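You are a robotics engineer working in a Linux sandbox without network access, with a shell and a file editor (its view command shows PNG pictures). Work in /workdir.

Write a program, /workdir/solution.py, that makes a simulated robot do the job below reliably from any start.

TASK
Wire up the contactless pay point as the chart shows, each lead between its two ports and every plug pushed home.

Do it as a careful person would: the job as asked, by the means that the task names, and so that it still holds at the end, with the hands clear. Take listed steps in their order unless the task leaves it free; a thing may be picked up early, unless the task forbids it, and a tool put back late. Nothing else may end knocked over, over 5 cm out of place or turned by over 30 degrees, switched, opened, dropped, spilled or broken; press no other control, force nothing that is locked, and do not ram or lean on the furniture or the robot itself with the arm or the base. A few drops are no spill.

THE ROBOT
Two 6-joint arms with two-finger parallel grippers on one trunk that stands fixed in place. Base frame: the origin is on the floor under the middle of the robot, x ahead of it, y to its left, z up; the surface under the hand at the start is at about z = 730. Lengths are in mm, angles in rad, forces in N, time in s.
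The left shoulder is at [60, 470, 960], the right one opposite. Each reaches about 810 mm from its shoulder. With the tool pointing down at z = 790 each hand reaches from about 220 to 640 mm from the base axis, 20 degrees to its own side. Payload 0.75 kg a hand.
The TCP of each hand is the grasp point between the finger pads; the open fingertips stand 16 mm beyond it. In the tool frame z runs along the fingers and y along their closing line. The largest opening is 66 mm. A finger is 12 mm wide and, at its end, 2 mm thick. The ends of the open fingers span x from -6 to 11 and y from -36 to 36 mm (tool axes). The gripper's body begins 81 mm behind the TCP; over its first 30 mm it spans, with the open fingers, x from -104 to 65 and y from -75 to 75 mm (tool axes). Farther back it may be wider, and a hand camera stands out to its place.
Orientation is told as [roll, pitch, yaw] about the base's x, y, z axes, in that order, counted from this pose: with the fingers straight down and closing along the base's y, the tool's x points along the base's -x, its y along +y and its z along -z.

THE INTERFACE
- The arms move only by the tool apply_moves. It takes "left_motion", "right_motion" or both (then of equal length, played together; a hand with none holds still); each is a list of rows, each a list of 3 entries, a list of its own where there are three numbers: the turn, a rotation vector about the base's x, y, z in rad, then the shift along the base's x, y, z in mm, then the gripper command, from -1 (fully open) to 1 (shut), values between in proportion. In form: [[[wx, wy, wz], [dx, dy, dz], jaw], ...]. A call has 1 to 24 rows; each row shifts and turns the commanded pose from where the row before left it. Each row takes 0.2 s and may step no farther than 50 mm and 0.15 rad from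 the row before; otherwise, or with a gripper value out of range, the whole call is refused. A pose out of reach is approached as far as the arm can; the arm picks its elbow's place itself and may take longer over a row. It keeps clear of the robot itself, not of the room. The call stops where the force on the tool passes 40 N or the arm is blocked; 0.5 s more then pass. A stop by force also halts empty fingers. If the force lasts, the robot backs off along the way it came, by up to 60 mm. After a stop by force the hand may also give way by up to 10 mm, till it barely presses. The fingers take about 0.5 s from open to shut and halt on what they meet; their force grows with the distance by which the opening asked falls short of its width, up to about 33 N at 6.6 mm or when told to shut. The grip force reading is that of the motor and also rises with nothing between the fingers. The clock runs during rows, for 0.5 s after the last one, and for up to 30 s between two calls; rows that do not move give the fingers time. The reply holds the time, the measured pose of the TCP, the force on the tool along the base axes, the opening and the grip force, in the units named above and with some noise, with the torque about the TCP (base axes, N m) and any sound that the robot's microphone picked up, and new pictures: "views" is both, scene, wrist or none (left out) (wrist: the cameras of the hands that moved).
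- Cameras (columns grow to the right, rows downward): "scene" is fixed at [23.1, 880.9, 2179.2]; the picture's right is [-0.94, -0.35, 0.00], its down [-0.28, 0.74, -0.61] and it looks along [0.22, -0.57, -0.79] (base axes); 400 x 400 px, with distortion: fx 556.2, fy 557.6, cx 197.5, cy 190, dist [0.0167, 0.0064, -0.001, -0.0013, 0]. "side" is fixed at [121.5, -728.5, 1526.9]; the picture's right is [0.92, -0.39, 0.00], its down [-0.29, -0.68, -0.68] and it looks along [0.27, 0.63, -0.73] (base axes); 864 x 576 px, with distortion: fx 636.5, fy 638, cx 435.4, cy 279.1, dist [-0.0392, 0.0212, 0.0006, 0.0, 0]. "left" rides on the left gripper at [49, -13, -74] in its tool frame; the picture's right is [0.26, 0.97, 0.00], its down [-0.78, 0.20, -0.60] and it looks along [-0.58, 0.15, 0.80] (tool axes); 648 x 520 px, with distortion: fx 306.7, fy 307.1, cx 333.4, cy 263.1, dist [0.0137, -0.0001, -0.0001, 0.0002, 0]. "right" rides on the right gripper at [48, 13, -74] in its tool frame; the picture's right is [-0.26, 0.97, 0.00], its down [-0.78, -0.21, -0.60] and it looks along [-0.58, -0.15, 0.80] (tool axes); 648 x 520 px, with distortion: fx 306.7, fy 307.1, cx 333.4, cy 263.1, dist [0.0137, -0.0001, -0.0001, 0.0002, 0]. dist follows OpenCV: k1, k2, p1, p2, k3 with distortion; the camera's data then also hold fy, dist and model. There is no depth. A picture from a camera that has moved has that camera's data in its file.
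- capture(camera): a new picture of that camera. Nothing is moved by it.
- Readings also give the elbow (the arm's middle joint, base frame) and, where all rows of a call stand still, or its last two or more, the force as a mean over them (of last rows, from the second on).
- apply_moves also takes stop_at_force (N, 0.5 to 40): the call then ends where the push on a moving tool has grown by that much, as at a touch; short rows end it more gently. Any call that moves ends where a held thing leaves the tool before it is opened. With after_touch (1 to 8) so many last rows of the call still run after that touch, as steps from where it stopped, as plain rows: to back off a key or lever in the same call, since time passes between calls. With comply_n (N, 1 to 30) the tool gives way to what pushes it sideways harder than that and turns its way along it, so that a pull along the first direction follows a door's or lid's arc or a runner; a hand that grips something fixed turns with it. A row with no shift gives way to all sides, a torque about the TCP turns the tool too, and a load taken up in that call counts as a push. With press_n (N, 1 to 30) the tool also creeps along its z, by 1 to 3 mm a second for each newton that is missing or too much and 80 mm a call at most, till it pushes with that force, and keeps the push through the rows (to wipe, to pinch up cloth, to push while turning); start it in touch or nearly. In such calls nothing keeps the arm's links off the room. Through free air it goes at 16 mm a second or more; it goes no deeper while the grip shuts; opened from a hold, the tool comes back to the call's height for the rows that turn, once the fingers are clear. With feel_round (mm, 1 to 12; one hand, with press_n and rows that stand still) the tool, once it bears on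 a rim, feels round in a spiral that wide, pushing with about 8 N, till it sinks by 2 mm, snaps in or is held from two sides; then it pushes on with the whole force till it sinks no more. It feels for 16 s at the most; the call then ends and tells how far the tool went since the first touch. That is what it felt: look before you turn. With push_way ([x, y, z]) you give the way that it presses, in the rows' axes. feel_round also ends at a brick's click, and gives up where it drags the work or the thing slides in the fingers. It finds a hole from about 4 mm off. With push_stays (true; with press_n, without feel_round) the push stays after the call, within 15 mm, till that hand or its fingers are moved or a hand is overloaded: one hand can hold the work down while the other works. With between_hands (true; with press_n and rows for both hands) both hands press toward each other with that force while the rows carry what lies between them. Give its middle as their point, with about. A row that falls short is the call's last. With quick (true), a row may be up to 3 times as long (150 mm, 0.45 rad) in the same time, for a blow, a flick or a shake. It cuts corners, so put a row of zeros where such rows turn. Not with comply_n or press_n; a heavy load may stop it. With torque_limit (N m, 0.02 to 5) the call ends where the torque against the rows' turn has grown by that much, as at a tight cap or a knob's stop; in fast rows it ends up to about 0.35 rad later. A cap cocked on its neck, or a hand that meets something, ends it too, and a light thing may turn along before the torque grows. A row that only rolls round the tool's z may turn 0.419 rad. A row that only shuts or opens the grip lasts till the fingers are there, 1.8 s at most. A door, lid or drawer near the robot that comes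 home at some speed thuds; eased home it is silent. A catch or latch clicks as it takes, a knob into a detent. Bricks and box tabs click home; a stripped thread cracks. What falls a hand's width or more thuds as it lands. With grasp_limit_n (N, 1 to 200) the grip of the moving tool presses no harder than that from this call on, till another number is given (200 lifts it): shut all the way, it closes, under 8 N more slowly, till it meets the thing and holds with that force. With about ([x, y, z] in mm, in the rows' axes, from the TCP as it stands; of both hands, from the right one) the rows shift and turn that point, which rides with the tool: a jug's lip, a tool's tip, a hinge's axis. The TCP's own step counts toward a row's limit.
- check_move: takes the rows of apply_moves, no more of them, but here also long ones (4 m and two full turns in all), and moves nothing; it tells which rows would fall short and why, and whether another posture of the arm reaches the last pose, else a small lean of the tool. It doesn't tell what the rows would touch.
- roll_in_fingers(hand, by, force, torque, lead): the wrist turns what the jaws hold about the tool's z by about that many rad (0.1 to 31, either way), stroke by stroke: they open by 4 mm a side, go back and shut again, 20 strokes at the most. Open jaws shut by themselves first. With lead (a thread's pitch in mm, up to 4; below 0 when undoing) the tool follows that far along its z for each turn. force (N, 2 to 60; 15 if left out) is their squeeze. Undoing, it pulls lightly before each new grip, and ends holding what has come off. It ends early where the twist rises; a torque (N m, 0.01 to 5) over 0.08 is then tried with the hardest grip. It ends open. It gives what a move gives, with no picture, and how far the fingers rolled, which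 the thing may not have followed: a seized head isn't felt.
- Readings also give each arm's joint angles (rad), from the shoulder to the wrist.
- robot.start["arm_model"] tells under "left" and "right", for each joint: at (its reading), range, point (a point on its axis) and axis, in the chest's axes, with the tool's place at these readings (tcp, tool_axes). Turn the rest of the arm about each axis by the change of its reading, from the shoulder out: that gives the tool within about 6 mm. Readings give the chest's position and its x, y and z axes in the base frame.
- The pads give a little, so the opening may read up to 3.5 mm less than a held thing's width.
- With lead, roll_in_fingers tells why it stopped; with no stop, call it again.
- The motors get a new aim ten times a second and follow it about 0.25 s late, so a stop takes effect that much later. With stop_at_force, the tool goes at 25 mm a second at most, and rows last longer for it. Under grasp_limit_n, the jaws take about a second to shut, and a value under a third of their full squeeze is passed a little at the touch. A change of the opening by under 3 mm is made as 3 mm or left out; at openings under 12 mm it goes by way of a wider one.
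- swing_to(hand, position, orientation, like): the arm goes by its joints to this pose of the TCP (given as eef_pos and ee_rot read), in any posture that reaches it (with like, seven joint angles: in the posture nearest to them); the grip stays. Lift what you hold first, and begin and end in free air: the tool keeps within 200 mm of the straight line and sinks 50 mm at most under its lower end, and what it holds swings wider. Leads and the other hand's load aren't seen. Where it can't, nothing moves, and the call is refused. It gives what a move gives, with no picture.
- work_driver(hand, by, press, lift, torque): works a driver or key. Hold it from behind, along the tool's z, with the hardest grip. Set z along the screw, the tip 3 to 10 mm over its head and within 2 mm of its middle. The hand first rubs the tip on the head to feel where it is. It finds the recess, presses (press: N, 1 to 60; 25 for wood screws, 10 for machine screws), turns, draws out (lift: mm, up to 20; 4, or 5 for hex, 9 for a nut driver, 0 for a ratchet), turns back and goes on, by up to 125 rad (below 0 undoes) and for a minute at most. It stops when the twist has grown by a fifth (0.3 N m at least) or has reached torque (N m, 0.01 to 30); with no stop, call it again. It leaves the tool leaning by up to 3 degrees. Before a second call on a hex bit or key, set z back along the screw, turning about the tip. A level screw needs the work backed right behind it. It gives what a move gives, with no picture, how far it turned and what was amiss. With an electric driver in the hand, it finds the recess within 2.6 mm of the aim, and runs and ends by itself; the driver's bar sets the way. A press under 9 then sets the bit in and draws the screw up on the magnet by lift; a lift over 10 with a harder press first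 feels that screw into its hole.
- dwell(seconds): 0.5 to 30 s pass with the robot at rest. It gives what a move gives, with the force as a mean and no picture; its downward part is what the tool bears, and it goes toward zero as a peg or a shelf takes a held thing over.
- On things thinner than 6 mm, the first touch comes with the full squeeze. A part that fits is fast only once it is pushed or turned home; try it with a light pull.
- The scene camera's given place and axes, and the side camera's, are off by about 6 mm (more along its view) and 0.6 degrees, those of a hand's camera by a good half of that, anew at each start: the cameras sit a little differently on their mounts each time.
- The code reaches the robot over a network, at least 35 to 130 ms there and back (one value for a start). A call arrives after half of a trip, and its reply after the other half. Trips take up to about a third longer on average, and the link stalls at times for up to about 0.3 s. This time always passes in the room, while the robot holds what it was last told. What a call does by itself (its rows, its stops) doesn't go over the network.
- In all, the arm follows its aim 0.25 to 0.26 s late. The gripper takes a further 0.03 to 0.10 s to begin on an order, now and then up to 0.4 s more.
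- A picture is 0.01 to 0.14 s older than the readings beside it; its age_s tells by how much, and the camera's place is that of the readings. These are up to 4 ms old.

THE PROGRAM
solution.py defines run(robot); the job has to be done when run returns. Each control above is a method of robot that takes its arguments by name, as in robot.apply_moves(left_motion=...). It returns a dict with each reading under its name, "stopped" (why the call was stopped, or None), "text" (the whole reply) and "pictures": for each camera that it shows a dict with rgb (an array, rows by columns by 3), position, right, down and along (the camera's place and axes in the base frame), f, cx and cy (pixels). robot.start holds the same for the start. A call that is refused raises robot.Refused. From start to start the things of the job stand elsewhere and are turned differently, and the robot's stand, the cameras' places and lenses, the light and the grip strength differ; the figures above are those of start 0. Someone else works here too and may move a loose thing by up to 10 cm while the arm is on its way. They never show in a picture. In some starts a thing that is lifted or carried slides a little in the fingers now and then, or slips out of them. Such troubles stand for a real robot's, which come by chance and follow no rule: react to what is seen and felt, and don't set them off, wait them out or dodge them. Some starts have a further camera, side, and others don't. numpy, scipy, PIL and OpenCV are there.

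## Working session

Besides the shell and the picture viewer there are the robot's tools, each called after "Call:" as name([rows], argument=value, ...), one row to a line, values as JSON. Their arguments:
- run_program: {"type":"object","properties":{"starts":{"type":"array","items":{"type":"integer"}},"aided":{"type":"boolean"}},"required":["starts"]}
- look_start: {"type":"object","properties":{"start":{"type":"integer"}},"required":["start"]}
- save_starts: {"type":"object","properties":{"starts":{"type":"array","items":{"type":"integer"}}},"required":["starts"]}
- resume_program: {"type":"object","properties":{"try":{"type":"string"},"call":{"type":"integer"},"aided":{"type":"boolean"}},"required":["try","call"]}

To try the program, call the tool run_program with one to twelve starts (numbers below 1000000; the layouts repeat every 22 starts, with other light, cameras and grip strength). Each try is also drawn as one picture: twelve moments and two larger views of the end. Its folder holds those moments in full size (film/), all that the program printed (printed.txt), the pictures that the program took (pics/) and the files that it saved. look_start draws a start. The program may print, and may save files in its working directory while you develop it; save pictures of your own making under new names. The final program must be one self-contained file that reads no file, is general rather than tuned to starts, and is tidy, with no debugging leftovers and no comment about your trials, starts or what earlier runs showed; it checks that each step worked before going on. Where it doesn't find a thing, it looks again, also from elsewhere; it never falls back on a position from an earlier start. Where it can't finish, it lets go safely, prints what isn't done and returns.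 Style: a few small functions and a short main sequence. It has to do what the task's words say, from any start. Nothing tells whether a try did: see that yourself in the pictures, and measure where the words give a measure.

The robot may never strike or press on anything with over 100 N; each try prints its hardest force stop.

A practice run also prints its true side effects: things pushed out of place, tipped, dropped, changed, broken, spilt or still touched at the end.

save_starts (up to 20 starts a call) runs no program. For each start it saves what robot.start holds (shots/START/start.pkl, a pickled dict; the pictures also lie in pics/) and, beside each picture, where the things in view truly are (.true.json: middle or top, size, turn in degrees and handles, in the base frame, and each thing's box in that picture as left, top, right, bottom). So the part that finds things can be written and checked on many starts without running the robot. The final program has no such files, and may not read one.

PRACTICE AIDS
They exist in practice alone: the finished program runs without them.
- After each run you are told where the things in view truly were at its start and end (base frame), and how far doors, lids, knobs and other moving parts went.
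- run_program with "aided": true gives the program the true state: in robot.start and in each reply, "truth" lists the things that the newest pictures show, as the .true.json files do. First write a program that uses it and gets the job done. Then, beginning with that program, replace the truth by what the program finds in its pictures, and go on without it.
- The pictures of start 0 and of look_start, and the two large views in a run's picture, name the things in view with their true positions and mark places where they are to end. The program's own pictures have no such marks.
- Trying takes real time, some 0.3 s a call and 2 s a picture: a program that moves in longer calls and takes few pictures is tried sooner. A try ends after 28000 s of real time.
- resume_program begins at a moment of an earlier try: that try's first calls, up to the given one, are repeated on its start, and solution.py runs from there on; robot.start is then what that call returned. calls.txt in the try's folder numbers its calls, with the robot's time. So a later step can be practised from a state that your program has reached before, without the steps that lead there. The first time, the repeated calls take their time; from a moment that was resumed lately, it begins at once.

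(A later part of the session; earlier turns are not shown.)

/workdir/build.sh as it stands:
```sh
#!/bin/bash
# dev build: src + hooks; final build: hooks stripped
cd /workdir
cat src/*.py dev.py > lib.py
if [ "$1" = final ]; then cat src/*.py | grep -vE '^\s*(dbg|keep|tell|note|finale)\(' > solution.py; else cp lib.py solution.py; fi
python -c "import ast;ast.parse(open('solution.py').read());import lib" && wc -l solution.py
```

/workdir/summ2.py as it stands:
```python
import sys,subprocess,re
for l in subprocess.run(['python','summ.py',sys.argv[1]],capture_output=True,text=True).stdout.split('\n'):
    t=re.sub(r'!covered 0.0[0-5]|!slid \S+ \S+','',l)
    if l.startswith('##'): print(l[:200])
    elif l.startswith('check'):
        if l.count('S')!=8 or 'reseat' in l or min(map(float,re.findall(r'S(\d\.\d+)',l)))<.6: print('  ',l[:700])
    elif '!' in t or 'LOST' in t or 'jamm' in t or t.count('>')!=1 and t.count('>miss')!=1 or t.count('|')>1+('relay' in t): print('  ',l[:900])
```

```bash
cd /workdir; sed -n '/===== check/,$p' runs/028_start139/dev.txt | cut -c1-170 | head -70; cat vv.py
```

```text
===== check
  v079 seated
seated green reader dock 1.00 0.98 1.00 [-0.8 0.1 0.4 -0.5 -0.2 0.2]
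  v080 seated
seated red battery pack 0.93 0.91 0.93 [1.2 -0.3 0.1 -0.5 0.3 0.1]
  v081 seated
seated grey receipt printer 1.00 1.00 1.00 [-0.4 0.0 0.0 -0.7 0.0 0.1]
  v082 seated
seated green till hub 1.00 1.00 1.00 [0.5 0.9 -0.0 0.4 0.4 -0.1]
  v083 seated
seated grey till hub 0.66 0.88 0.88 [-0.5 2.2 6.5 -7.9 -1.6 -3.5]
===== reseat
down [-0.1 0.0 -0.0 -0.2 -0.8 0.6] [2.3 -2.7 -5.0]
grip grey usb-a 0.61 -0.47 -1.03 16.00 17
  v085 gripped
    -16 [-1.1 -0.3 -3.8] [-0.4 -0.2 8.1] [2.0 -2.4 -0.9] 8  
    -12 [-1.1 -0.3 -3.8] [-0.4 -0.2 8.1] [2.0 -2.4 -0.9] 8  
    -9 [-1.1 -0.3 -3.8] [-0.4 -0.2 8.1] [2.0 -2.4 -0.9] 8  
    -6 [-1.1 -0.3 -3.8] [-0.4 -0.2 8.1] [2.0 -2.4 -0.9] 8  
    -3.50 [-1.1 -0.3 -3.8] [-0.4 -0.2 8.1] [2.0 -2.4 -0.9] 8  
    -1.20 [-1.1 -0.3 -3.8] [-0.4 -0.2 8.1] [2.0 -2.4 -0.9] 8  
    2.20 [-1.2 -0.2 -2.9] [-0.3 -0.1 8.0] [-4.0 4.7 -0.4] 10  
    F4 [-1.0 -0.4 -2.8] [-0.2 0.2 0.8] [1.1 -7.3 0.2] 16  
    F8 [-0.9 -0.4 -2.7] [-0.1 0.2 0.3] [-3.9 -4.5 -0.6] 29  
    F12 [-0.7 -0.4 -2.5] [-0.1 0.2 0.2] [-9.1 -4.0 -0.5] 43  
    relax [-0.9 -0.4 -2.4] [-0.1 0.6 -0.1] [5.6 -7.0 0.1] 1  
OUTCOME grey till hub nosnap -0.74
watch 0.33 0.80 [0.1 -1.2 0.9 0.7 -1.0 0.6] [1.4 -14.5 0.9 3.3 0.4 -3.4] 2
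!slid 0.33 0.80
  v086 watched
watch 0.84 0.82 [-0.6 0.6 0.2 -0.2 -0.1 0.1] [-0.3 1.7 0.4 -0.4 -0.2 0.6] 2
  v087 watched
put down [-146.0 72.0 5.0]
  v088 seated
seated yellow router 1.00 1.00 1.00 [0.2 0.4 0.2 0.2 0.0 0.0]
  v089 seated
seated yellow till hub 1.00 1.00 1.00 [0.8 0.7 0.0 0.6 0.0 -0.2]
  v090 seated
seated red till hub 0.94 0.96 0.94 [-0.2 1.6 -0.6 1.4 -0.6 -0.1]
===== check
  v091 seated
seated green reader dock 1.00 1.00 1.00 [-0.8 0.1 0.4 -0.4 0.0 0.2]
  v092 seated
seated red battery pack 0.85 0.90 0.85 [0.3 -0.7 0.9 -0.0 0.1 0.1]
  v093 seated
seated grey receipt printer 0.96 0.98 0.96 [-0.5 -0.3 0.1 -0.5 0.0 0.2]
  v094 seated
seated green till hub 1.00 1.00 1.00 [0.4 0.8 -0.1 0.2 0.5 -0.2]
  v095 seated
seated grey till hub 0.08 0.10 0.08 [0.1 2.0 1.9 -1.6 1.0 -0.1]
  v096 seated
seated grey till hub 0.04 0.09 0.04 [-0.1 -0.3 -0.1 -1.9 -1.7 0.0]
##### port 4 call 518
===== grey till hub (-139, 68, -2) ('left', 0.4) 
  v097 hover
===== grey till hub (-138, 69, -8) ('left', 0.4) 
  v098 hover
down [-0.1 -0.1 -0.1 -0.0 -0.1 0.2] [-3.8 5.2 5.4]
grip grey usb-a 1.00 -1.07 -0.04 16.00 17
  v100 gripped
watch 0.80 0.80 [0.4 1.0 0.4 1.1 -0.1 0.0] [0.5 1.2 0.5 1.3 -0.1 -0.1] 4
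  v101 watched
watch 0.86 0.86 [0.2 -0.1 0.0 0.2 0.0 -0.1] [0.1 -0.3 0.1 0.2 0.1 -0.2] 3
  v102 watched
watch 0.86 0.74 [-0.1 0.2 0.1 0.1 0.0 0.0] [-0.1 6.5 1.3 -0.3 0.2 -0.9] 2
  v103 watched
    -16 [-17.0 -1.3 -0.6] [-0.3 -0.2 0.0] [-6.3 8.2 2.5] 3  
    -12 [-11.1 -0.5 0.1] [-0.3 -0.2 0.2] [-6.1 7.6 1.9] 3  
    -9 [-9.7 0.1 -0.1] [-0.3 -0.2 0.1] [-6.6 8.2 2.2] 3  
    -6 [-7.0 -0.2 -0.4] [-0.2 -0.2 0.1] [-6.6 8.1 2.1] 3  
import pickle,glob,sys,numpy as np,cv2
from util import grid as montage
import lib
from lib import *
def loadv(f):
    d,kw=pickle.load(open(f,'rb'))
    v=View.__new__(View);v.__dict__.update(d);v.gray=cv2.cvtColor(v.rgb,cv2.COLOR_RGB2GRAY)
    if '/007' in f or '/009' in f:
        v.pose=shifted(v.pose,[0,0,1.1])
        if 'hand' in kw: kw['hand']=shifted(kw['hand'],[0,0,1.1])
    return v,kw
def upv(v): return np.ascontiguousarray(v.rgb[::-1,::-1,::-1])
if __name__=='__main__':
    fs=[]
    for a in sys.argv[4:]: fs+=sorted(glob.glob(f'runs/{sys.argv[1]}*/{a}'))
    montage([upv(loadv(f)[0]) for f in fs],int(sys.argv[2]),sc=float(sys.argv[3]),labels=[f.split('/')[-1] for f in fs])
def crop(v,T,kind,txt='',size=130,marg=32):
    c=v.project(T[:3,3]);w=int(marg*307/norm(v.pose[:3,3]-T[:3,3]));c=np.clip(c,0,[647,519]).astype(int)
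    im=np.pad(v.rgb[:,:,::-1],((w,w),(w,w),(0,0)))[c[1]:c[1]+2*w,c[0]:c[0]+2*w];sc=size/(2*w)
    im=cv2.resize(im,(size,size),interpolation=cv2.INTER_CUBIC)
    P=outline(v,T,kind)[0]
    for p in P: cv2.circle(im,tuple(np.round((v.project(apply(T,p))-c+w+.5)*sc-.5).astype(int)),0 if size<200 else 1,(255,0,255),-1)
    im=np.ascontiguousarray(im[::-1,::-1]);cv2.putText(im,txt,(2,11),0,.38,(0,255,255),1,cv2.LINE_AA);return im
```

```bash
cd /workdir; sed -n '/===== check/,$p' runs/028_start150/dev.txt | cut -c1-170 | head -12;  sed -n '/===== check/,$p' runs/028_start146/dev.txt | grep -A1 "^seated\|v0.*seated" | grep -B1 -A1 "grey" | cut -c1-170 | head -20; sed -n '/##### port 4/,/##### port 5/p' runs/028_start139/dev.txt | cut -c1-170 | tail -22
```

```text
===== check
  v062 seated
seated green reader dock 1.00 1.00 1.00 [-0.1 -0.2 0.0 -0.2 0.2 0.1]
  v063 seated
seated red battery pack 0.74 0.97 0.97 [3.0 0.5 1.1 -3.9 0.2 2.6]
===== reseat
down [0.1 -0.1 0.3 0.2 -0.7 -0.4] [-4.2 -1.8 3.3]
grip red barrel 0.93 -0.17 0.56 11.00 11.80
  v065 gripped
    -16 [7.4 0.2 2.2] [0.1 -0.1 0.8] [-6.4 -1.9 4.7] 3  
    -12 [7.4 0.2 2.2] [0.1 -0.1 0.8] [-6.4 -1.9 4.7] 3  
    -9 [7.4 0.2 2.2] [0.1 -0.1 0.8] [-6.4 -1.9 4.7] 3  
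  v067 seated
seated grey receipt printer 1.00 1.00 1.00 [0.0 -0.4 2.3 -2.0 -0.6 0.2]
===== reseat
--
  v071 seated
seated grey till hub 0.87 0.86 0.87 [0.5 -0.4 2.4 -1.1 -0.8 0.1]
  v072 seated
--
  v077 seated
seated grey receipt printer 0.98 1.00 0.98 [-0.5 0.3 -0.3 -0.2 0.2 0.2]
  v078 seated
--
  v079 seated
seated grey till hub 0.89 0.86 0.89 [0.2 -0.3 1.9 -1.2 -0.8 0.1]
===== reseat
--
  v087 seated
seated grey receipt printer 0.95 1.00 0.95 [-0.6 0.2 -0.2 0.1 0.0 0.2]
  v088 seated
--
  v106 seated
seated yellow till hub 1.00 1.00 1.00 [0.7 1.2 0.2 0.8 0.1 -0.2]
  v107 seated
seated red till hub 1.00 0.98 1.00 [-0.3 1.5 -0.6 1.4 -0.7 -0.0]
===== check
  v108 seated
seated green reader dock 1.00 1.00 1.00 [-0.9 0.2 0.8 -0.3 -0.3 0.2]
  v109 seated
seated red battery pack 0.84 0.90 0.84 [1.0 -0.7 0.8 -0.5 -0.2 0.2]
  v110 seated
seated grey receipt printer 0.99 0.98 0.99 [-0.5 0.1 0.1 -0.3 0.2 0.1]
  v111 seated
seated green till hub 1.00 1.00 1.00 [0.7 0.7 -0.3 0.1 0.4 -0.2]
  v112 seated
seated grey till hub 0.96 0.95 0.96 [0.5 -0.0 0.2 -0.3 -0.0 -0.1]
  v113 seated
seated yellow router 1.00 1.00 1.00 [0.5 -0.4 0.1 -0.1 -0.1 0.1]
  v114 seated
seated yellow till hub 1.00 1.00 1.00 [1.4 1.1 0.3 0.5 -0.0 -0.3]
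  v115 seated
seated red till hub 0.98 0.98 0.98 [-0.2 1.4 -0.2 1.2 -0.5 0.0]
END 812.60 89.93 262
```

```bash
cd /workdir; awk '/##### port/{n++} n>=4 && n<=8' runs/028_start139/dev.txt | sed '/===== check/,$d' | grep -v "^    -\|^watch\|^  v" | cut -c1-150 | head -90; python vv.py 028_start139 3 0.66 'v03[0-9]_seated*' v083* v085* 'v05[56]*' v061*
```

```text
##### port 3 call 151
===== green till hub (-75, 259, -2) ('left', 0.2) 
down [-0.2 -0.2 0.3 1.8 -0.6 1.6] [-6.6 2.4 10.0]
grip green usb-a 0.98 -2.32 -1.38 16.00 17
    2.20 [0.4 -0.9 -0.7] [-0.2 0.2 -0.5] [-8.9 7.1 1.9] 6  
    F4 [1.6 -0.7 -0.6] [-0.3 0.1 0.3] [-7.3 3.1 2.2] 15  
    F8 [3.2 -0.0 -0.9] [-0.2 -0.2 0.0] [-15.1 7.0 2.2] 26  
    F12 [4.9 0.1 -0.8] [-0.1 -0.3 -0.4] [-18.9 6.5 2.4] 39  
    F16 [7.1 0.0 -0.8] [-0.0 -0.3 -0.4] [-23.1 7.5 1.5] 51  
    F20 [9.7 0.4 -0.8] [-0.2 -0.6 -0.5] [-24.9 4.9 -0.5] 63 ['heard: snap'] 
    F23 [9.9 0.4 -1.0] [-0.0 -0.2 -0.0] [-35.0 10.2 2.0] 71  
    relax [9.5 0.4 -0.7] [-0.2 0.1 0.2] [-9.6 8.0 1.3] 3  
OUTCOME green till hub (0, 0) home 9.94
seated green till hub 1.00 1.00 1.00 [0.2 1.0 0.0 0.4 0.2 -0.2]
##### port 4 call 189
===== grey till hub (-65, -63, 22) ('right', 0.4) relay
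===== grey till hub (-63, -59, -21) ('left', 0.47) 
down [0.1 0.1 0.2 0.1 0.3 0.7] [-5.5 8.7 3.0]
grip grey usb-a 0.71 -0.36 -0.37 16.00 17
!slid 0.73 0.75
    2.20 [-0.1 -1.4 0.2] [-0.2 0.1 -0.2] [-8.0 9.0 3.6] 5  
    F4 [0.3 -1.2 0.2] [0.1 0.1 -0.3] [-10.7 8.4 2.7] 15  
    F8 [2.5 0.5 0.3] [0.2 0.0 -0.2] [-11.1 4.8 1.1] 27  
    F12 [4.0 0.4 0.4] [-0.1 -0.1 -0.1] [-13.7 2.4 0.3] 43  
    F16 [5.3 0.3 0.2] [-0.0 -0.3 -0.4] [-20.0 5.3 0.4] 57  
    F20 [8.4 0.3 0.3] [0.1 -0.4 -0.7] [-22.8 7.0 -0.1] 66 ['heard: snap'] 
    F23 [9.2 -0.0 0.2] [0.1 -0.4 -0.7] [-29.5 10.7 2.6] 69  
    relax [8.8 -0.1 0.3] [0.3 -0.4 -0.6] [-5.2 4.0 5.5] 2  
OUTCOME grey till hub (0, 0) home 9.23
seated grey till hub 0.95 0.94 0.95 [0.3 0.8 0.3 0.0 -0.0 -0.2]
##### port 5 call 232
===== yellow router (-71, -120, 7) ('right', 0.33) 
down [-0.2 0.1 -0.1 0.2 -1.2 0.4] [-7.7 -10.4 6.6]
grip yellow rj45 0.93 -1.02 -0.50 14.00 15
!slid 0.46 0.80
put down [-130.0 -88.0 6.5]
===== yellow router (-130, -88, 0) ('right', 0.33) 
down [0.0 -0.0 -0.1 0.8 0.1 0.9] [-0.1 -0.9 5.0]
grip yellow rj45 0.86 -0.75 -0.85 14.00 15
!slid 0.66 0.81
put down [-106.0 -128.0 6.5]
===== yellow router (-106, -128, 0) ('right', 0.33) 
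===== yellow router (-102, -131, -17) ('right', 0.33) 
down [-0.1 -0.2 -0.0 0.8 0.5 1.2] [2.4 4.4 8.6]
grip yellow rj45 0.85 -0.68 -0.71 14.00 15
    2.20 [2.1 -0.1 0.3] [0.3 0.0 0.1] [-6.7 -6.3 1.7] 4  
    F4 [2.3 -0.9 -0.1] [0.1 0.1 0.1] [-7.9 -4.1 0.3] 12  
    F8 [3.9 -0.7 -0.2] [-0.1 -0.3 0.3] [-8.1 -0.6 -1.3] 23  
    F12 [5.8 -0.2 -0.2] [-0.0 -0.3 0.7] [-13.2 -2.1 -2.2] 34  
    F16 [8.9 -0.2 -0.4] [0.1 -0.3 0.3] [-19.4 -5.1 -1.2] 44  
    F20 [11.3 -0.4 -0.2] [0.1 -0.6 0.0] [-22.9 -5.0 -1.6] 56  
    F24 [13.6 -0.2 -0.3] [-0.1 -0.6 0.1] [-26.0 -3.8 -1.5] 65 ['heard: snap'] 
    F27 [13.7 0.0 -0.4] [-0.1 -0.5 -0.0] [-34.1 -10.2 -1.1] 68  
    relax [13.6 -0.4 -0.1] [-0.1 -0.4 -0.1] [-2.2 -0.0 2.5] 4  
OUTCOME yellow router (0, 0) home 13.71
seated yellow router 1.00 1.00 1.00 [0.3 -0.2 0.2 -0.1 -0.1 0.1]
##### port 6 call 330
===== yellow till hub (-88, -5, 9) ('left', 0.54) 
===== yellow till hub (-48, 31, -3) ('left', 0.54) 
!near 0.92 [-0.6 2.0 10.8 1.4 0.7 0.8]
down [-0.6 -0.6 -0.6 -3.5 -5.4 9.1] [-20.4 19.3 24.6]
grip yellow rj45 0.92 4.04 -5.67 14.00 15
!slid 0.54 0.90
put down [-106.0 -8.0 6.5]
===== yellow till hub (-106, -8, 0) ('left', 0.54) 
===== yellow till hub (-92, -6, 28) ('left', 0.54) 
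===== yellow till hub (-89, -10, 28) ('left', 0.54) 
down [0.0 0.1 -0.1 -0.7 -0.4 0.7] [-5.0 10.6 3.1]
grip yellow rj45 0.79 0.73 -2.51 14.00 15
    2.20 [2.0 0.1 0.1] [-0.1 -0.0 0.6] [-6.6 9.9 2.3] 4  
    F4 [3.6 0.7 -0.1] [0.1 -0.1 -0.1] [-4.3 0.8 0.4] 15  
    F8 [6.8 0.6 -0.2] [-0.2 -0.2 -0.3] [-6.1 -1.2 -1.1] 30  
    F12 [8.9 0.5 -0.1] [-0.1 -0.4 -0.5] [-16.1 8.2 0.8] 48  
    F16 [10.1 0.6 -0.3] [-0.0 -0.4 -0.5] [-19.9 7.5 0.3] 65  
    F20 [14.2 0.5 -0.3] [0.1 -0.6 -1.0] [-20.4 8.0 -1.8] 67 ['heard: snap'] 
    F23 [14.3 0.1 -0.3] [0.6 -0.1 -0.6] [-33.3 20.1 3.0] 0  stopped in row 3 (left hand): the force on the tool passed its limit a
    relax [14.3 0.1 -0.3] [0.6 -0.1 -0.6] [-33.3 20.1 3.0] 0  stopped in row 3 (left hand): the force on the tool passed its limit a
OUTCOME yellow till hub (0, 0) home 14.32
seated yellow till hub 1.00 1.00 1.00 [1.2 1.5 0.5 0.4 0.0 -0.3]
##### port 7 call 406
===== red till hub (-119, -250, 33) ('right', 0.33) 
===== red till hub (-120, -248, 9) ('right', 0.54) 
down [0.1 -0.4 -0.1 1.0 0.7 0.9] [-1.0 -0.1 8.2]
grip red barrel 0.92 -1.58 -0.79 11.00 11.80
    2.20 [1.8 -0.2 0.3] [-0.2 0.2 0.2] [-7.0 -9.9 2.3] 4  
    F4 [2.9 -0.4 0.6] [-0.3 0.2 0.0] [-8.7 -8.0 1.8] 20  
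    F8 [3.1 -0.3 0.5] [-0.3 0.2 0.0] [-12.8 -7.7 0.8] 37  
    F12 [3.2 -0.2 0.4] [-0.3 0.2 -0.0] [-18.1 -9.6 0.9] 53  
    F16 [3.4 -0.1 0.0] [-0.2 0.3 0.0] [-19.7 -6.9 0.3] 69  
    F20 [6.7 -0.8 0.0] [0.2 0.0 -0.1] [-18.5 -4.0 -2.2] 71  
```

View /workdir/tmp/m1.png

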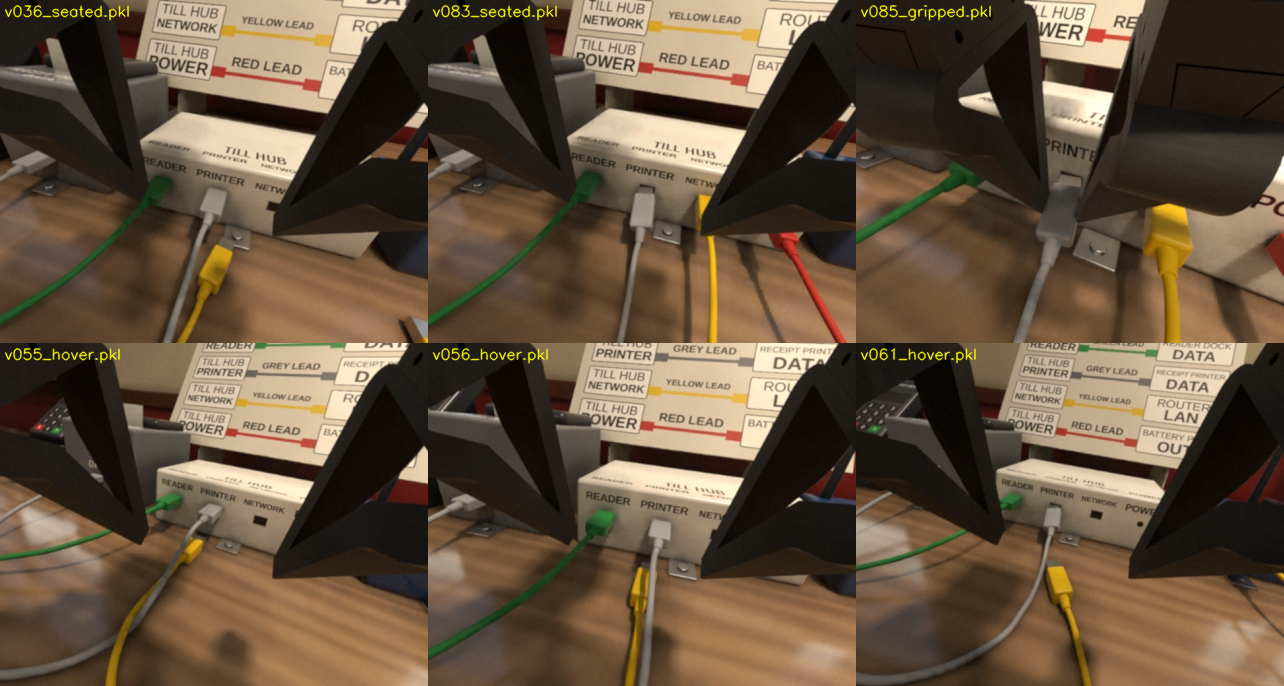

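```bash
cd /workdir; ./build.sh
```

```text
1297 solution.py
```

Call:
run_program(starts=[220001,440002,660003,880005,22006,44008,66009,88010,2217,4419,6621])

```text
start 220001: the program ran to its end; ended at 515 s after 381 calls; force stops 2, the hardest at 40 N; side effects: none; picture: runs/029_start220001/film.png
truly, at the start (base frame, mm): green lead middle [311.0, 129.0, 732.0]; green plug middle [424.0, 191.0, 734.0], turned -88.0 degrees; green plug middle [429.0, 75.0, 735.0], turned -88.0 degrees; grey lead middle [257.0, -81.0, 732.0]; grey plug middle [357.0, 3.0, 735.0], turned -76.0 degrees; grey plug middle [384.0, -109.0, 735.0], turned -76.0 degrees; yellow lead middle [350.0, -120.0, 734.0]; yellow plug middle [482.0, -116.0, 736.0], turned -115.0 degrees; yellow plug middle [434.0, -222.0, 736.0], turned -115.0 degrees; red lead middle [325.0, -403.0, 733.0]; red plug middle [388.0, -288.0, 736.0], turned -55.0 degrees; red plug middle [455.0, -384.0, 736.0], turned -55.0 degrees
truly, at the end (base frame, mm): green lead middle [424.0, 150.0, 747.0]; green plug middle [523.0, 280.0, 766.0], turned -90.0 degrees; green plug middle [524.0, 20.0, 766.0], turned -90.0 degrees; grey lead middle [421.0, 27.0, 747.0]; grey plug middle [524.0, 140.0, 766.0], turned -89.0 degrees; grey plug middle [524.0, -30.0, 766.0], turned -90.0 degrees; yellow lead middle [416.0, -145.0, 746.0]; yellow plug middle [526.0, -80.0, 766.0], turned -90.0 degrees; yellow plug middle [526.0, -240.0, 766.0], turned -90.0 degrees; red lead middle [420.0, -248.0, 747.0]; red plug middle [525.0, -130.0, 766.0], turned -90.0 degrees; red plug middle [525.0, -365.0, 766.0], turned -90.0 degrees; column middle [405.0, -535.0, 743.0], turned -90.0 degrees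; bell foot middle [490.0, -575.0, 738.0], turned -90.0 degrees; sea disc middle [400.0, -615.0, 736.0], turned -90.0 degrees; boat hull middle [310.0, -672.0, 743.0], turned -90.0 degrees

start 440002: the program ran to its end; ended at 620 s after 451 calls; force stops 1, the hardest at 40 N; side effects: none; picture: runs/029_start440002/film.png
truly, at the start (base frame, mm): green lead middle [313.0, 405.0, 732.0]; green plug middle [438.0, 435.0, 734.0], turned -103.0 degrees; green plug middle [413.0, 322.0, 735.0], turned -103.0 degrees; grey lead middle [285.0, -7.0, 733.0]; grey plug middle [384.0, 78.0, 735.0], turned -76.0 degrees; grey plug middle [412.0, -34.0, 735.0], turned -76.0 degrees; yellow lead middle [361.0, -36.0, 733.0]; yellow plug middle [484.0, 12.0, 736.0], turned -95.0 degrees; yellow plug middle [474.0, -104.0, 736.0], turned -95.0 degrees; red lead middle [329.0, -266.0, 733.0]; red plug middle [445.0, -208.0, 736.0], turned -90.0 degrees; red plug middle [446.0, -324.0, 736.0], turned -90.0 degrees
truly, at the end (base frame, mm): green lead middle [424.0, 250.0, 750.0]; green plug middle [523.0, 380.0, 766.0], turned -90.0 degrees; green plug middle [524.0, 120.0, 766.0], turned -91.0 degrees; grey lead middle [412.0, 158.0, 746.0]; grey plug middle [524.0, 240.0, 765.0], turned -90.0 degrees; grey plug middle [524.0, 70.0, 766.0], turned -90.0 degrees; yellow lead middle [412.0, -61.0, 746.0]; yellow plug middle [526.0, 20.0, 766.0], turned -91.0 degrees; yellow plug middle [526.0, -140.0, 766.0], turned -89.0 degrees; red lead middle [419.0, -148.0, 748.0]; red plug middle [525.0, -30.0, 766.0], turned -90.0 degrees; red plug middle [525.0, -265.0, 766.0], turned -90.0 degrees; column middle [405.0, -435.0, 743.0], turned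 -90.0 degrees; sea disc middle [400.0, -515.0, 736.0], turned -90.0 degrees; bell foot middle [490.0, -475.0, 738.0], turned -90.0 degrees; boat hull middle [310.0, -572.0, 743.0], turned -90.0 degrees

start 660003: the program ran to its end; ended at 740 s after 591 calls; force stops 0; side effects: none; picture: runs/029_start660003/film.png
truly, at the start (base frame, mm): green lead middle [365.0, 186.0, 732.0]; green plug middle [462.0, 271.0, 734.0], turned -75.0 degrees; green plug middle [492.0, 159.0, 735.0], turned -75.0 degrees; grey lead middle [325.0, 25.0, 732.0]; grey plug middle [455.0, 44.0, 735.0], turned -108.0 degrees; grey plug middle [418.0, -66.0, 735.0], turned -108.0 degrees; yellow lead middle [318.0, -204.0, 733.0]; yellow plug middle [442.0, -158.0, 736.0], turned -96.0 degrees; yellow plug middle [430.0, -273.0, 736.0], turned -96.0 degrees; red lead middle [289.0, -384.0, 733.0]; red plug middle [405.0, -325.0, 736.0], turned -89.0 degrees; red plug middle [406.0, -441.0, 736.0], turned -89.0 degrees; column middle [405.0, -585.0, 743.0], turned -90.0 degrees
truly, at the end (base frame, mm): green lead middle [422.0, 98.0, 750.0]; green plug middle [523.0, 229.0, 766.0], turned -86.0 degrees; green plug middle [524.0, -30.0, 766.0], turned -90.0 degrees; grey lead middle [412.0, 11.0, 746.0]; grey plug middle [524.0, 90.0, 765.0], turned -90.0 degrees; grey plug middle [524.0, -80.0, 766.0], turned -90.0 degrees; yellow lead middle [411.0, -212.0, 745.0]; yellow plug middle [526.0, -130.0, 765.0], turned -90.0 degrees; yellow plug middle [526.0, -290.0, 766.0], turned -90.0 degrees; red lead middle [419.0, -297.0, 748.0]; red plug middle [525.0, -180.0, 766.0], turned -90.0 degrees; red plug middle [525.0, -415.0, 766.0], turned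 -91.0 degrees; column middle [405.0, -585.0, 743.0], turned -90.0 degrees; bell foot middle [490.0, -625.0, 738.0], turned -90.0 degrees; sea disc middle [400.0, -665.0, 736.0], turned -90.0 degrees

start 880005: the program ran to its end; ended at 510 s after 386 calls; force stops 1, the hardest at 40 N; side effects: none; picture: runs/029_start880005/film.png
truly, at the start (base frame, mm): green lead middle [290.0, 242.0, 732.0]; green plug middle [344.0, 360.0, 734.0], turned -52.0 degrees; green plug middle [417.0, 269.0, 735.0], turned -51.0 degrees; grey lead middle [265.0, 98.0, 732.0]; grey plug middle [387.0, 156.0, 735.0], turned -89.0 degrees; grey plug middle [377.0, 42.0, 735.0], turned -93.0 degrees; yellow lead middle [269.0, -46.0, 733.0]; yellow plug middle [396.0, -8.0, 736.0], turned -99.0 degrees; yellow plug middle [377.0, -122.0, 736.0], turned -99.0 degrees; red lead middle [263.0, -341.0, 733.0]; red plug middle [354.0, -247.0, 736.0], turned -70.0 degrees; red plug middle [393.0, -356.0, 736.0], turned -70.0 degrees
truly, at the end (base frame, mm): green lead middle [373.0, 198.0, 750.0]; green plug middle [473.0, 330.0, 766.0], turned -89.0 degrees; green plug middle [474.0, 70.0, 766.0], turned -90.0 degrees; grey lead middle [363.0, 112.0, 746.0]; grey plug middle [474.0, 190.0, 765.0], turned -90.0 degrees; grey plug middle [474.0, 20.0, 766.0], turned -90.0 degrees; yellow lead middle [362.0, -112.0, 746.0]; yellow plug middle [476.0, -30.0, 766.0], turned -90.0 degrees; yellow plug middle [476.0, -190.0, 766.0], turned -90.0 degrees; red lead middle [369.0, -198.0, 748.0]; red plug middle [475.0, -80.0, 766.0], turned -90.0 degrees; red plug middle [475.0, -315.0, 766.0], turned -90.0 degrees; column middle [355.0, -485.0, 743.0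], turned -90.0 degrees; bell foot middle [440.0, -525.0, 738.0], turned -90.0 degrees; sea disc middle [350.0, -565.0, 736.0], turned -90.0 degrees; boat hull middle [260.0, -622.0, 743.0], turned -90.0 degrees

start 22006: the program ran to its end; ended at 617 s after 475 calls; force stops 5, the hardest at 40 N; side effects: none; picture: runs/029_start22006/film.png
truly, at the start (base frame, mm): green lead middle [317.0, 379.0, 732.0]; green plug middle [446.0, 384.0, 734.0], turned -114.0 degrees; green plug middle [399.0, 278.0, 735.0], turned -114.0 degrees; grey lead middle [323.0, 178.0, 732.0]; grey plug middle [446.0, 220.0, 735.0], turned -98.0 degrees; grey plug middle [431.0, 105.0, 735.0], turned -98.0 degrees; yellow lead middle [282.0, 86.0, 734.0]; yellow plug middle [396.0, 153.0, 736.0], turned -86.0 degrees; yellow plug middle [404.0, 37.0, 736.0], turned -85.0 degrees; red lead middle [350.0, -252.0, 733.0]; red plug middle [465.0, -190.0, 736.0], turned -88.0 degrees; red plug middle [469.0, -306.0, 736.0], turned -88.0 degrees
truly, at the end (base frame, mm): green lead middle [423.0, 249.0, 750.0]; green plug middle [523.0, 379.0, 766.0], turned -89.0 degrees; green plug middle [524.0, 120.0, 766.0], turned -90.0 degrees; grey lead middle [412.0, 158.0, 748.0]; grey plug middle [524.0, 240.0, 766.0], turned -90.0 degrees; grey plug middle [524.0, 70.0, 767.0], turned -90.0 degrees; yellow lead middle [412.0, -61.0, 746.0]; yellow plug middle [526.0, 20.0, 766.0], turned -90.0 degrees; yellow plug middle [526.0, -140.0, 766.0], turned -90.0 degrees; red lead middle [419.0, -148.0, 747.0]; red plug middle [525.0, -30.0, 766.0], turned -90.0 degrees; red plug middle [524.0, -265.0, 765.0], turned -90.0 degrees; column middle [405.0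, -435.0, 743.0], turned -90.0 degrees; sea disc middle [400.0, -515.0, 736.0], turned -90.0 degrees; bell foot middle [490.0, -475.0, 738.0], turned -90.0 degrees; boat hull middle [310.0, -572.0, 743.0], turned -90.0 degrees

start 44008: the program ran to its end; ended at 534 s after 403 calls; force stops 1, the hardest at 40 N; side effects: none; picture: runs/029_start44008/film.png
truly, at the start (base frame, mm): green lead middle [270.0, 146.0, 732.0]; green plug middle [357.0, 242.0, 734.0], turned -69.0 degrees; green plug middle [400.0, 134.0, 735.0], turned -69.0 degrees; grey lead middle [255.0, 19.0, 736.0]; grey plug middle [314.0, 139.0, 735.0], turned -51.0 degrees; grey plug middle [379.0, 44.0, 735.0], turned -51.0 degrees; yellow lead middle [273.0, -54.0, 733.0]; yellow plug middle [404.0, -38.0, 736.0], turned -109.0 degrees; yellow plug middle [366.0, -149.0, 737.0], turned -108.0 degrees; red lead middle [323.0, -185.0, 733.0]; red plug middle [442.0, -132.0, 736.0], turned -93.0 degrees; red plug middle [438.0, -248.0, 736.0], turned -92.0 degrees; column middle [355.0, -485.0, 743.0], turned -90.0 degrees
truly, at the end (base frame, mm): green lead middle [374.0, 200.0, 747.0]; green plug middle [473.0, 330.0, 766.0], turned -90.0 degrees; green plug middle [474.0, 70.0, 766.0], turned -90.0 degrees; grey lead middle [362.0, 107.0, 747.0]; grey plug middle [474.0, 190.0, 766.0], turned -90.0 degrees; grey plug middle [474.0, 20.0, 766.0], turned -90.0 degrees; yellow lead middle [361.0, -109.0, 747.0]; yellow plug middle [476.0, -30.0, 766.0], turned -90.0 degrees; yellow plug middle [476.0, -190.0, 766.0], turned -90.0 degrees; red lead middle [370.0, -198.0, 746.0]; red plug middle [475.0, -80.0, 766.0], turned -90.0 degrees; red plug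 middle [475.0, -315.0, 766.0], turned -90.0 degrees; column middle [355.0, -485.0, 743.0], turned -90.0 degrees; bell foot middle [440.0, -525.0, 738.0], turned -90.0 degrees; sea disc middle [350.0, -565.0, 736.0], turned -90.0 degrees; round tier middle [440.0, -630.0, 739.0], turned -90.0 degrees

start 66009: the program ran to its end; ended at 551 s after 416 calls; force stops 2, the hardest at 40 N; side effects: none; picture: runs/029_start66009/film.png
truly, at the start (base frame, mm): green lead middle [303.0, 236.0, 732.0]; green plug middle [416.0, 300.0, 734.0], turned -87.0 degrees; green plug middle [423.0, 184.0, 735.0], turned -87.0 degrees; grey lead middle [361.0, -30.0, 732.0]; grey plug middle [429.0, 83.0, 735.0], turned -58.0 degrees; grey plug middle [489.0, -16.0, 735.0], turned -56.0 degrees; yellow lead middle [340.0, -136.0, 734.0]; yellow plug middle [464.0, -87.0, 737.0], turned -85.0 degrees; yellow plug middle [454.0, -184.0, 736.0], turned -88.0 degrees; red lead middle [322.0, -275.0, 733.0]; red plug middle [453.0, -263.0, 736.0], turned -110.0 degrees; red plug middle [410.0, -370.0, 736.0], turned -112.0 degrees; column middle [405.0, -535.0, 743.0], turned -90.0 degrees; bell foot middle [490.0, -575.0, 738.0], turned -90.0 degrees; wiring chart middle [800.0, -55.0, 903.0], turned -90.0 degrees
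truly, at the end (base frame, mm): green lead middle [424.0, 149.0, 750.0]; green plug middle [523.0, 280.0, 766.0], turned -90.0 degrees; green plug middle [524.0, 20.0, 766.0], turned -90.0 degrees; grey lead middle [412.0, 59.0, 746.0]; grey plug middle [524.0, 140.0, 766.0], turned -90.0 degrees; grey plug middle [524.0, -30.0, 766.0], turned -90.0 degrees; yellow lead middle [412.0, -160.0, 746.0]; yellow plug middle [526.0, -80.0, 766.0], turned -90.0 degrees; yellow plug middle [526.0, -240.0, 766.0], turned -90.0 degrees; red lead middle [419.0, -248.0, 748.0]; red plug middle [525.0, -130.0, 766.0], turned -90.0 degrees; red plug middle [525.0, -365.0, 766.0], turned -90.0 degrees; column middle [405.0, -535.0, 743.0], turned -90.0 degrees; bell foot middle [490.0, -575.0, 738.0], turned -90.0 degrees; sea disc middle [400.0, -615.0, 736.0], turned -90.0 degrees; boat hull middle [310.0, -672.0, 743.0], turned -90.0 degrees

start 88010: the program ran to its end; ended at 503 s after 388 calls; force stops 1, the hardest at 40 N; side effects: none; picture: runs/029_start88010/film.png
truly, at the start (base frame, mm): green lead middle [315.0, 104.0, 732.0]; green plug middle [401.0, 200.0, 734.0], turned -69.0 degrees; green plug middle [445.0, 92.0, 735.0], turned -69.0 degrees; grey lead middle [266.0, -71.0, 733.0]; grey plug middle [375.0, 0.0, 735.0], turned -85.0 degrees; grey plug middle [387.0, -117.0, 735.0], turned -82.0 degrees; yellow lead middle [366.0, -135.0, 733.0]; yellow plug middle [475.0, -60.0, 736.0], turned -82.0 degrees; yellow plug middle [492.0, -175.0, 736.0], turned -82.0 degrees; red lead middle [331.0, -329.0, 733.0]; red plug middle [454.0, -283.0, 736.0], turned -96.0 degrees; red plug middle [442.0, -399.0, 736.0], turned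 -96.0 degrees
truly, at the end (base frame, mm): green lead middle [424.0, 150.0, 746.0]; green plug middle [523.0, 280.0, 766.0], turned -90.0 degrees; green plug middle [524.0, 20.0, 766.0], turned -90.0 degrees; grey lead middle [412.0, 58.0, 747.0]; grey plug middle [524.0, 140.0, 766.0], turned -90.0 degrees; grey plug middle [524.0, -30.0, 766.0], turned -91.0 degrees; yellow lead middle [412.0, -161.0, 746.0]; yellow plug middle [526.0, -80.0, 766.0], turned -90.0 degrees; yellow plug middle [526.0, -240.0, 766.0], turned -90.0 degrees; red lead middle [419.0, -248.0, 747.0]; red plug middle [524.0, -130.0, 765.0], turned -90.0 degrees; red plug middle [525.0, -365.0, 766.0], turned -90.0 degrees; column middle [405.0, -535.0, 743.0], turned -90.0 degrees; bell foot middle [490.0, -575.0, 738.0], turned -90.0 degrees; sea disc middle [400.0, -615.0, 736.0], turned -90.0 degrees; boat hull middle [310.0, -672.0, 743.0], turned -90.0 degrees

start 2217: the program ran to its end; ended at 537 s after 392 calls; force stops 1, the hardest at 40 N; side effects: none; picture: runs/029_start2217/film.png
truly, at the start (base frame, mm): green lead middle [251.0, 228.0, 732.0]; green plug middle [329.0, 331.0, 734.0], turned -64.0 degrees; green plug middle [381.0, 227.0, 735.0], turned -64.0 degrees; grey lead middle [274.0, -53.0, 733.0]; grey plug middle [364.0, 46.0, 735.0], turned -71.0 degrees; grey plug middle [401.0, -65.0, 735.0], turned -68.0 degrees; yellow lead middle [314.0, -90.0, 733.0]; yellow plug middle [420.0, -13.0, 736.0], turned -80.0 degrees; yellow plug middle [441.0, -127.0, 736.0], turned -79.0 degrees; red lead middle [250.0, -310.0, 733.0]; red plug middle [363.0, -243.0, 736.0], turned -86.0 degrees; red plug middle [371.0, -359.0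, 736.0], turned -86.0 degrees; wiring chart middle [747.0, 72.0, 903.0], turned -94.0 degrees
truly, at the end (base frame, mm): green lead middle [374.0, 200.0, 750.0]; green plug middle [473.0, 330.0, 766.0], turned -89.0 degrees; green plug middle [474.0, 70.0, 766.0], turned -90.0 degrees; grey lead middle [362.0, 108.0, 747.0]; grey plug middle [474.0, 190.0, 766.0], turned -90.0 degrees; grey plug middle [474.0, 20.0, 766.0], turned -90.0 degrees; yellow lead middle [361.0, -111.0, 746.0]; yellow plug middle [476.0, -30.0, 766.0], turned -90.0 degrees; yellow plug middle [476.0, -190.0, 766.0], turned -90.0 degrees; red lead middle [369.0, -198.0, 748.0]; red plug middle [475.0, -80.0, 766.0], turned -90.0 degrees; red plug middle [475.0, -315.0, 766.0], turned -90.0 degrees; column middle [355.0, -485.0, 743.0], turned -90.0 degrees; bell foot middle [440.0, -525.0, 738.0], turned -90.0 degrees; sea disc middle [350.0, -565.0, 736.0], turned -90.0 degrees; boat hull middle [260.0, -622.0, 743.0], turned -90.0 degrees

start 4419: the program ran to its end; ended at 582 s after 426 calls; force stops 2, the hardest at 40 N; side effects: none; picture: runs/029_start4419/film.png
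truly, at the start (base frame, mm): green lead middle [322.0, 285.0, 732.0]; green plug middle [382.0, 399.0, 734.0], turned -55.0 degrees; green plug middle [450.0, 305.0, 735.0], turned -55.0 degrees; grey lead middle [272.0, 90.0, 733.0]; grey plug middle [407.0, 122.0, 735.0], turned -102.0 degrees; grey plug middle [363.0, 0.0, 735.0], turned -104.0 degrees; yellow lead middle [319.0, -19.0, 733.0]; yellow plug middle [407.0, 74.0, 736.0], turned -75.0 degrees; yellow plug middle [455.0, -35.0, 736.0], turned -71.0 degrees; red lead middle [340.0, -252.0, 733.0]; red plug middle [438.0, -166.0, 736.0], turned -75.0 degrees; red plug middle [468.0, -277.0, 736.0], turned -75.0 degrees
truly, at the end (base frame, mm): green lead middle [423.0, 250.0, 749.0]; green plug middle [523.0, 380.0, 766.0], turned -89.0 degrees; green plug middle [524.0, 121.0, 766.0], turned -91.0 degrees; grey lead middle [412.0, 157.0, 745.0]; grey plug middle [524.0, 240.0, 766.0], turned -90.0 degrees; grey plug middle [524.0, 71.0, 766.0], turned -91.0 degrees; yellow lead middle [412.0, -61.0, 746.0]; yellow plug middle [526.0, 20.0, 766.0], turned -90.0 degrees; yellow plug middle [526.0, -140.0, 766.0], turned -90.0 degrees; red lead middle [419.0, -148.0, 747.0]; red plug middle [525.0, -30.0, 765.0], turned -90.0 degrees; red plug middle [525.0, -265.0, 766.0], turned -90.0 degrees; column middle [405.0, -435.0, 743.0], turned -90.0 degrees; sea disc middle [400.0, -515.0, 736.0], turned -90.0 degrees; bell foot middle [490.0, -475.0, 738.0], turned -90.0 degrees; boat hull middle [310.0, -572.0, 743.0], turned -90.0 degrees

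start 6621: the program ran to its end; ended at 526 s after 396 calls; force stops 0; side effects: none; picture: runs/029_start6621/film.png
truly, at the start (base frame, mm): green lead middle [251.0, 224.0, 732.0]; green plug middle [356.0, 300.0, 734.0], turned -81.0 degrees; green plug middle [376.0, 186.0, 735.0], turned -81.0 degrees; grey lead middle [341.0, 47.0, 732.0]; grey plug middle [436.0, 137.0, 735.0], turned -73.0 degrees; grey plug middle [469.0, 26.0, 735.0], turned -73.0 degrees; yellow lead middle [333.0, -90.0, 733.0]; yellow plug middle [460.0, -53.0, 736.0], turned -100.0 degrees; yellow plug middle [441.0, -167.0, 736.0], turned -100.0 degrees; red lead middle [373.0, -355.0, 733.0]; red plug middle [494.0, -304.0, 736.0], turned -93.0 degrees; red plug middle [487.0, -419.0, 736.0], turned -93.0 degrees
truly, at the end (base frame, mm): green lead middle [423.0, 149.0, 750.0]; green plug middle [523.0, 280.0, 766.0], turned -89.0 degrees; green plug middle [524.0, 20.0, 766.0], turned -90.0 degrees; grey lead middle [412.0, 56.0, 746.0]; grey plug middle [524.0, 140.0, 766.0], turned -90.0 degrees; grey plug middle [524.0, -30.0, 766.0], turned -90.0 degrees; yellow lead middle [412.0, -162.0, 746.0]; yellow plug middle [526.0, -80.0, 766.0], turned -90.0 degrees; yellow plug middle [527.0, -240.0, 766.0], turned -90.0 degrees; red lead middle [419.0, -248.0, 747.0]; red plug middle [524.0, -130.0, 765.0], turned -89.0 degrees; red plug middle [525.0, -365.0, 766.0], turned -90.0 degrees; column middle [405.0, -535.0, 743.0], turned -90.0 degrees; bell foot middle [490.0, -575.0, 738.0], turned -90.0 degrees; sea disc middle [400.0, -615.0, 736.0], turned -90.0 degrees; boat hull middle [310.0, -672.0, 743.0], turned -90.0 degrees
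```

```bash
cd /workdir; cp bak/final_027.py solution.py; python summ2.py 029; cat runs/029_*/printed.txt
```

```text
## 029_start2217 491.4 -2.8 726.9] END 536.80 60.96 254 
## 029_start4419  537.5 50.7 729.7] END 582.30 68.43 256 
   p4@152 -132,76,-13,l,0.54:022 !unseen -168,-39,-53,l,0.47:023 -168,-40,-55,l,0.47:024 |q0.87 up0.3 !slid 0.45 0.64 >home F24[8.8 0.8 -0.5] S0.84/-0.4
   check S1.00/-0.1 S0.90/-1.4 reseat |q0.97 up0.4 >nosn F32[8.9 0.5 0.4] S1.00/-0.1 S1.00/0.4 S0.88/-0.4 S1.00/-0.4 S1.00/0.1 S1.00/-0.6
## 029_start6621 0 537.9 -57.1 729.8] END 526.10 65.05 258 
   p6@298 -81,3,-9,r,0.54:048 -80,0,16,r,0.54:049 !near 0.88 [-1.6 1.5 10.6 -1.4 5.7 0.9] |q0.88 up-0.3 >home F16[13.5 -0.9 -0.7] S1.00/0.1
## 029_start22006 540.0 48.0 728.1] END 616.60 65.73 254 
   p5@233 -137,-8,4,r,0.6:037 |q0.94 up-1.0 !short 16.32 >home F27[14.2 -0.3 -0.7] S1.00/0.2
   p6@275 -147,108,2,l,0.73:044 -147,101,63,l,0.66:045 |q0.92 up-0.2 >jamm F28[11.1 -0.8 0.4]STOP >jamm F28[11.3 -0.6 0.5]STOP >miss F16[2.6 0.9 1.2] >home F27[14.7 -0.4 0.3]STOP S1.00/0.5
   check S0.98/0.3 S0.98/-1.0 S1.00/-0.0 S1.00/0.2 S0.87/-1.5 reseat |q0.86 up-0.7 >nosn F32[10.6 -0.6 1.6]STOP S1.00/0.2 S1.00/0.3 S1.00/0.3
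## 029_start44008 482.9 -4.9 727.2] END 534.40 62.24 255 
   p5@241 -124,-144,-19,r,0.33:038 !near 0.42 [2.1 -1.3 1.8 3.5 7.2 0.6] -121,-138,-14,r,0.33:040 |q0.96 up-3.8 >home F28[14.3 -1.7 0.1] S0.85/0.5
## 029_start66009 538.7 -54.4 725.1] END 550.50 62.93 255 
   check S0.98/-0.3 S0.80/1.1 S1.00/-1.9 reseat |q0.99 up-1.6 >nosn F32[8.2 -0.1 0.7]STOP S1.00/0.4 S0.89/-0.6 S0.97/-0.6 S0.95/0.6 S1.00/0.2
## 029_start88010 540.6 -55.2 729.8] END 502.70 61.20 253 
   p4@203 -152,-61,8,r,0.66:030 -144,-50,-52,r,0.66:031 !near 0.67 [17.5 -24.9 -3.7 -7.2 -2.5 5.0] -151,-56,-55,r,0.66:033 -148,-56,-57,r,0.66:034 |q0.61 up-1.7 >home F20[9.2 0.4 -0.6] S0.72/-0.0
## 029_start220001  541.8 -51.7 730.0] END 514.50 61.05 252 
## 029_start440002  535.2 47.1 727.6] END 619.60 64.66 257 
   p5@238 -67,-148,-4,r,0.33:037 |q1.00 up-0.8 LOST S0.00/-2.2 S0.00/-1.9 -78,-152,-6,r,0.33:042 |q0.92 up0.1 >miss F12[0.7 0.6 -0.3] >miss F12[0.7 1.2 -1.0] >home F24[12.5 -1.2 -0.1] S0.88/0.7
   p6@329 -57,-33,-5,l,0.66:053 |q0.88 up0.1 !short 16.57 !slid 0.68 0.92 >home F24[13.8 0.4 -0.2] S0.93/0.2
## 029_start660003 536.5 -98.8 728.3] END 739.60 72.26 256 
   p0@40 -75,377,14,l,0.33:001 |q1.00 up-0.4 >miss F12[0.5 -0.6 -1.4] >miss F12[0.4 -0.2 -1.6] >miss F12[1.2 0.8 0.2] >miss F12[0.3 -0.2 -3.2] >home F24[6.4 2.6 0.2] S0.97/0.5
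   p3@236 -47,264,15,l,0.33,relay:032 |q1.00 up-0.4 put down [-162.0 88.0 5.0] -162,88,0,r,0.66:036 -151,87,-45,r,0.47:037 !near 1.00 [0.3 0.0 -2.6 8.7 -0.5 1.0] |q1.00 up-0.1 >miss F12[0.6 1.4 -1.5] >miss F12[0.7 1.2 -1.3] >miss F12[0.7 2.6 0.2] >miss F12[1.2 0.8 -2.7] >miss F12[0.8 3.7 -1.1] >home F23[9.9 -0.5 0.1] S0.78/1.2
   check S0.98/-0.6 S0.95/-1.4 reseat |q0.96 up-0.2 >nosn F32[10.6 0.8 0.1] S1.00/-0.3 S0.92/0.9 S0.78/0.7 S0.96/-0.1 S0.94/-0.1 S0.98/-0.5
## 029_start880005 488.9 -0.4 728.6] END 510.00 62.85 256 
   
```

```bash
cd /workdir; ./build.sh final; cmp solution.py bak/final_027.py && echo same; grep -nE "open\(|pickle|dbg|truth|import os|time\." solution.py; for d in runs/02[89]_*; do echo -n "$(grep -c 'heard: snap' $d/dev.txt) "; done; echo; grep -c "LOST\|slid" /dev/null; python summ.py 028 | grep -c LOST; python summ.py 029 | grep -c LOST
```

```text
1209 solution.py
same
8 8 9 8 9 9 8 8 10 8 8 8 8 8 8 8 8 8 8 8 8 8 
0
0
1
```

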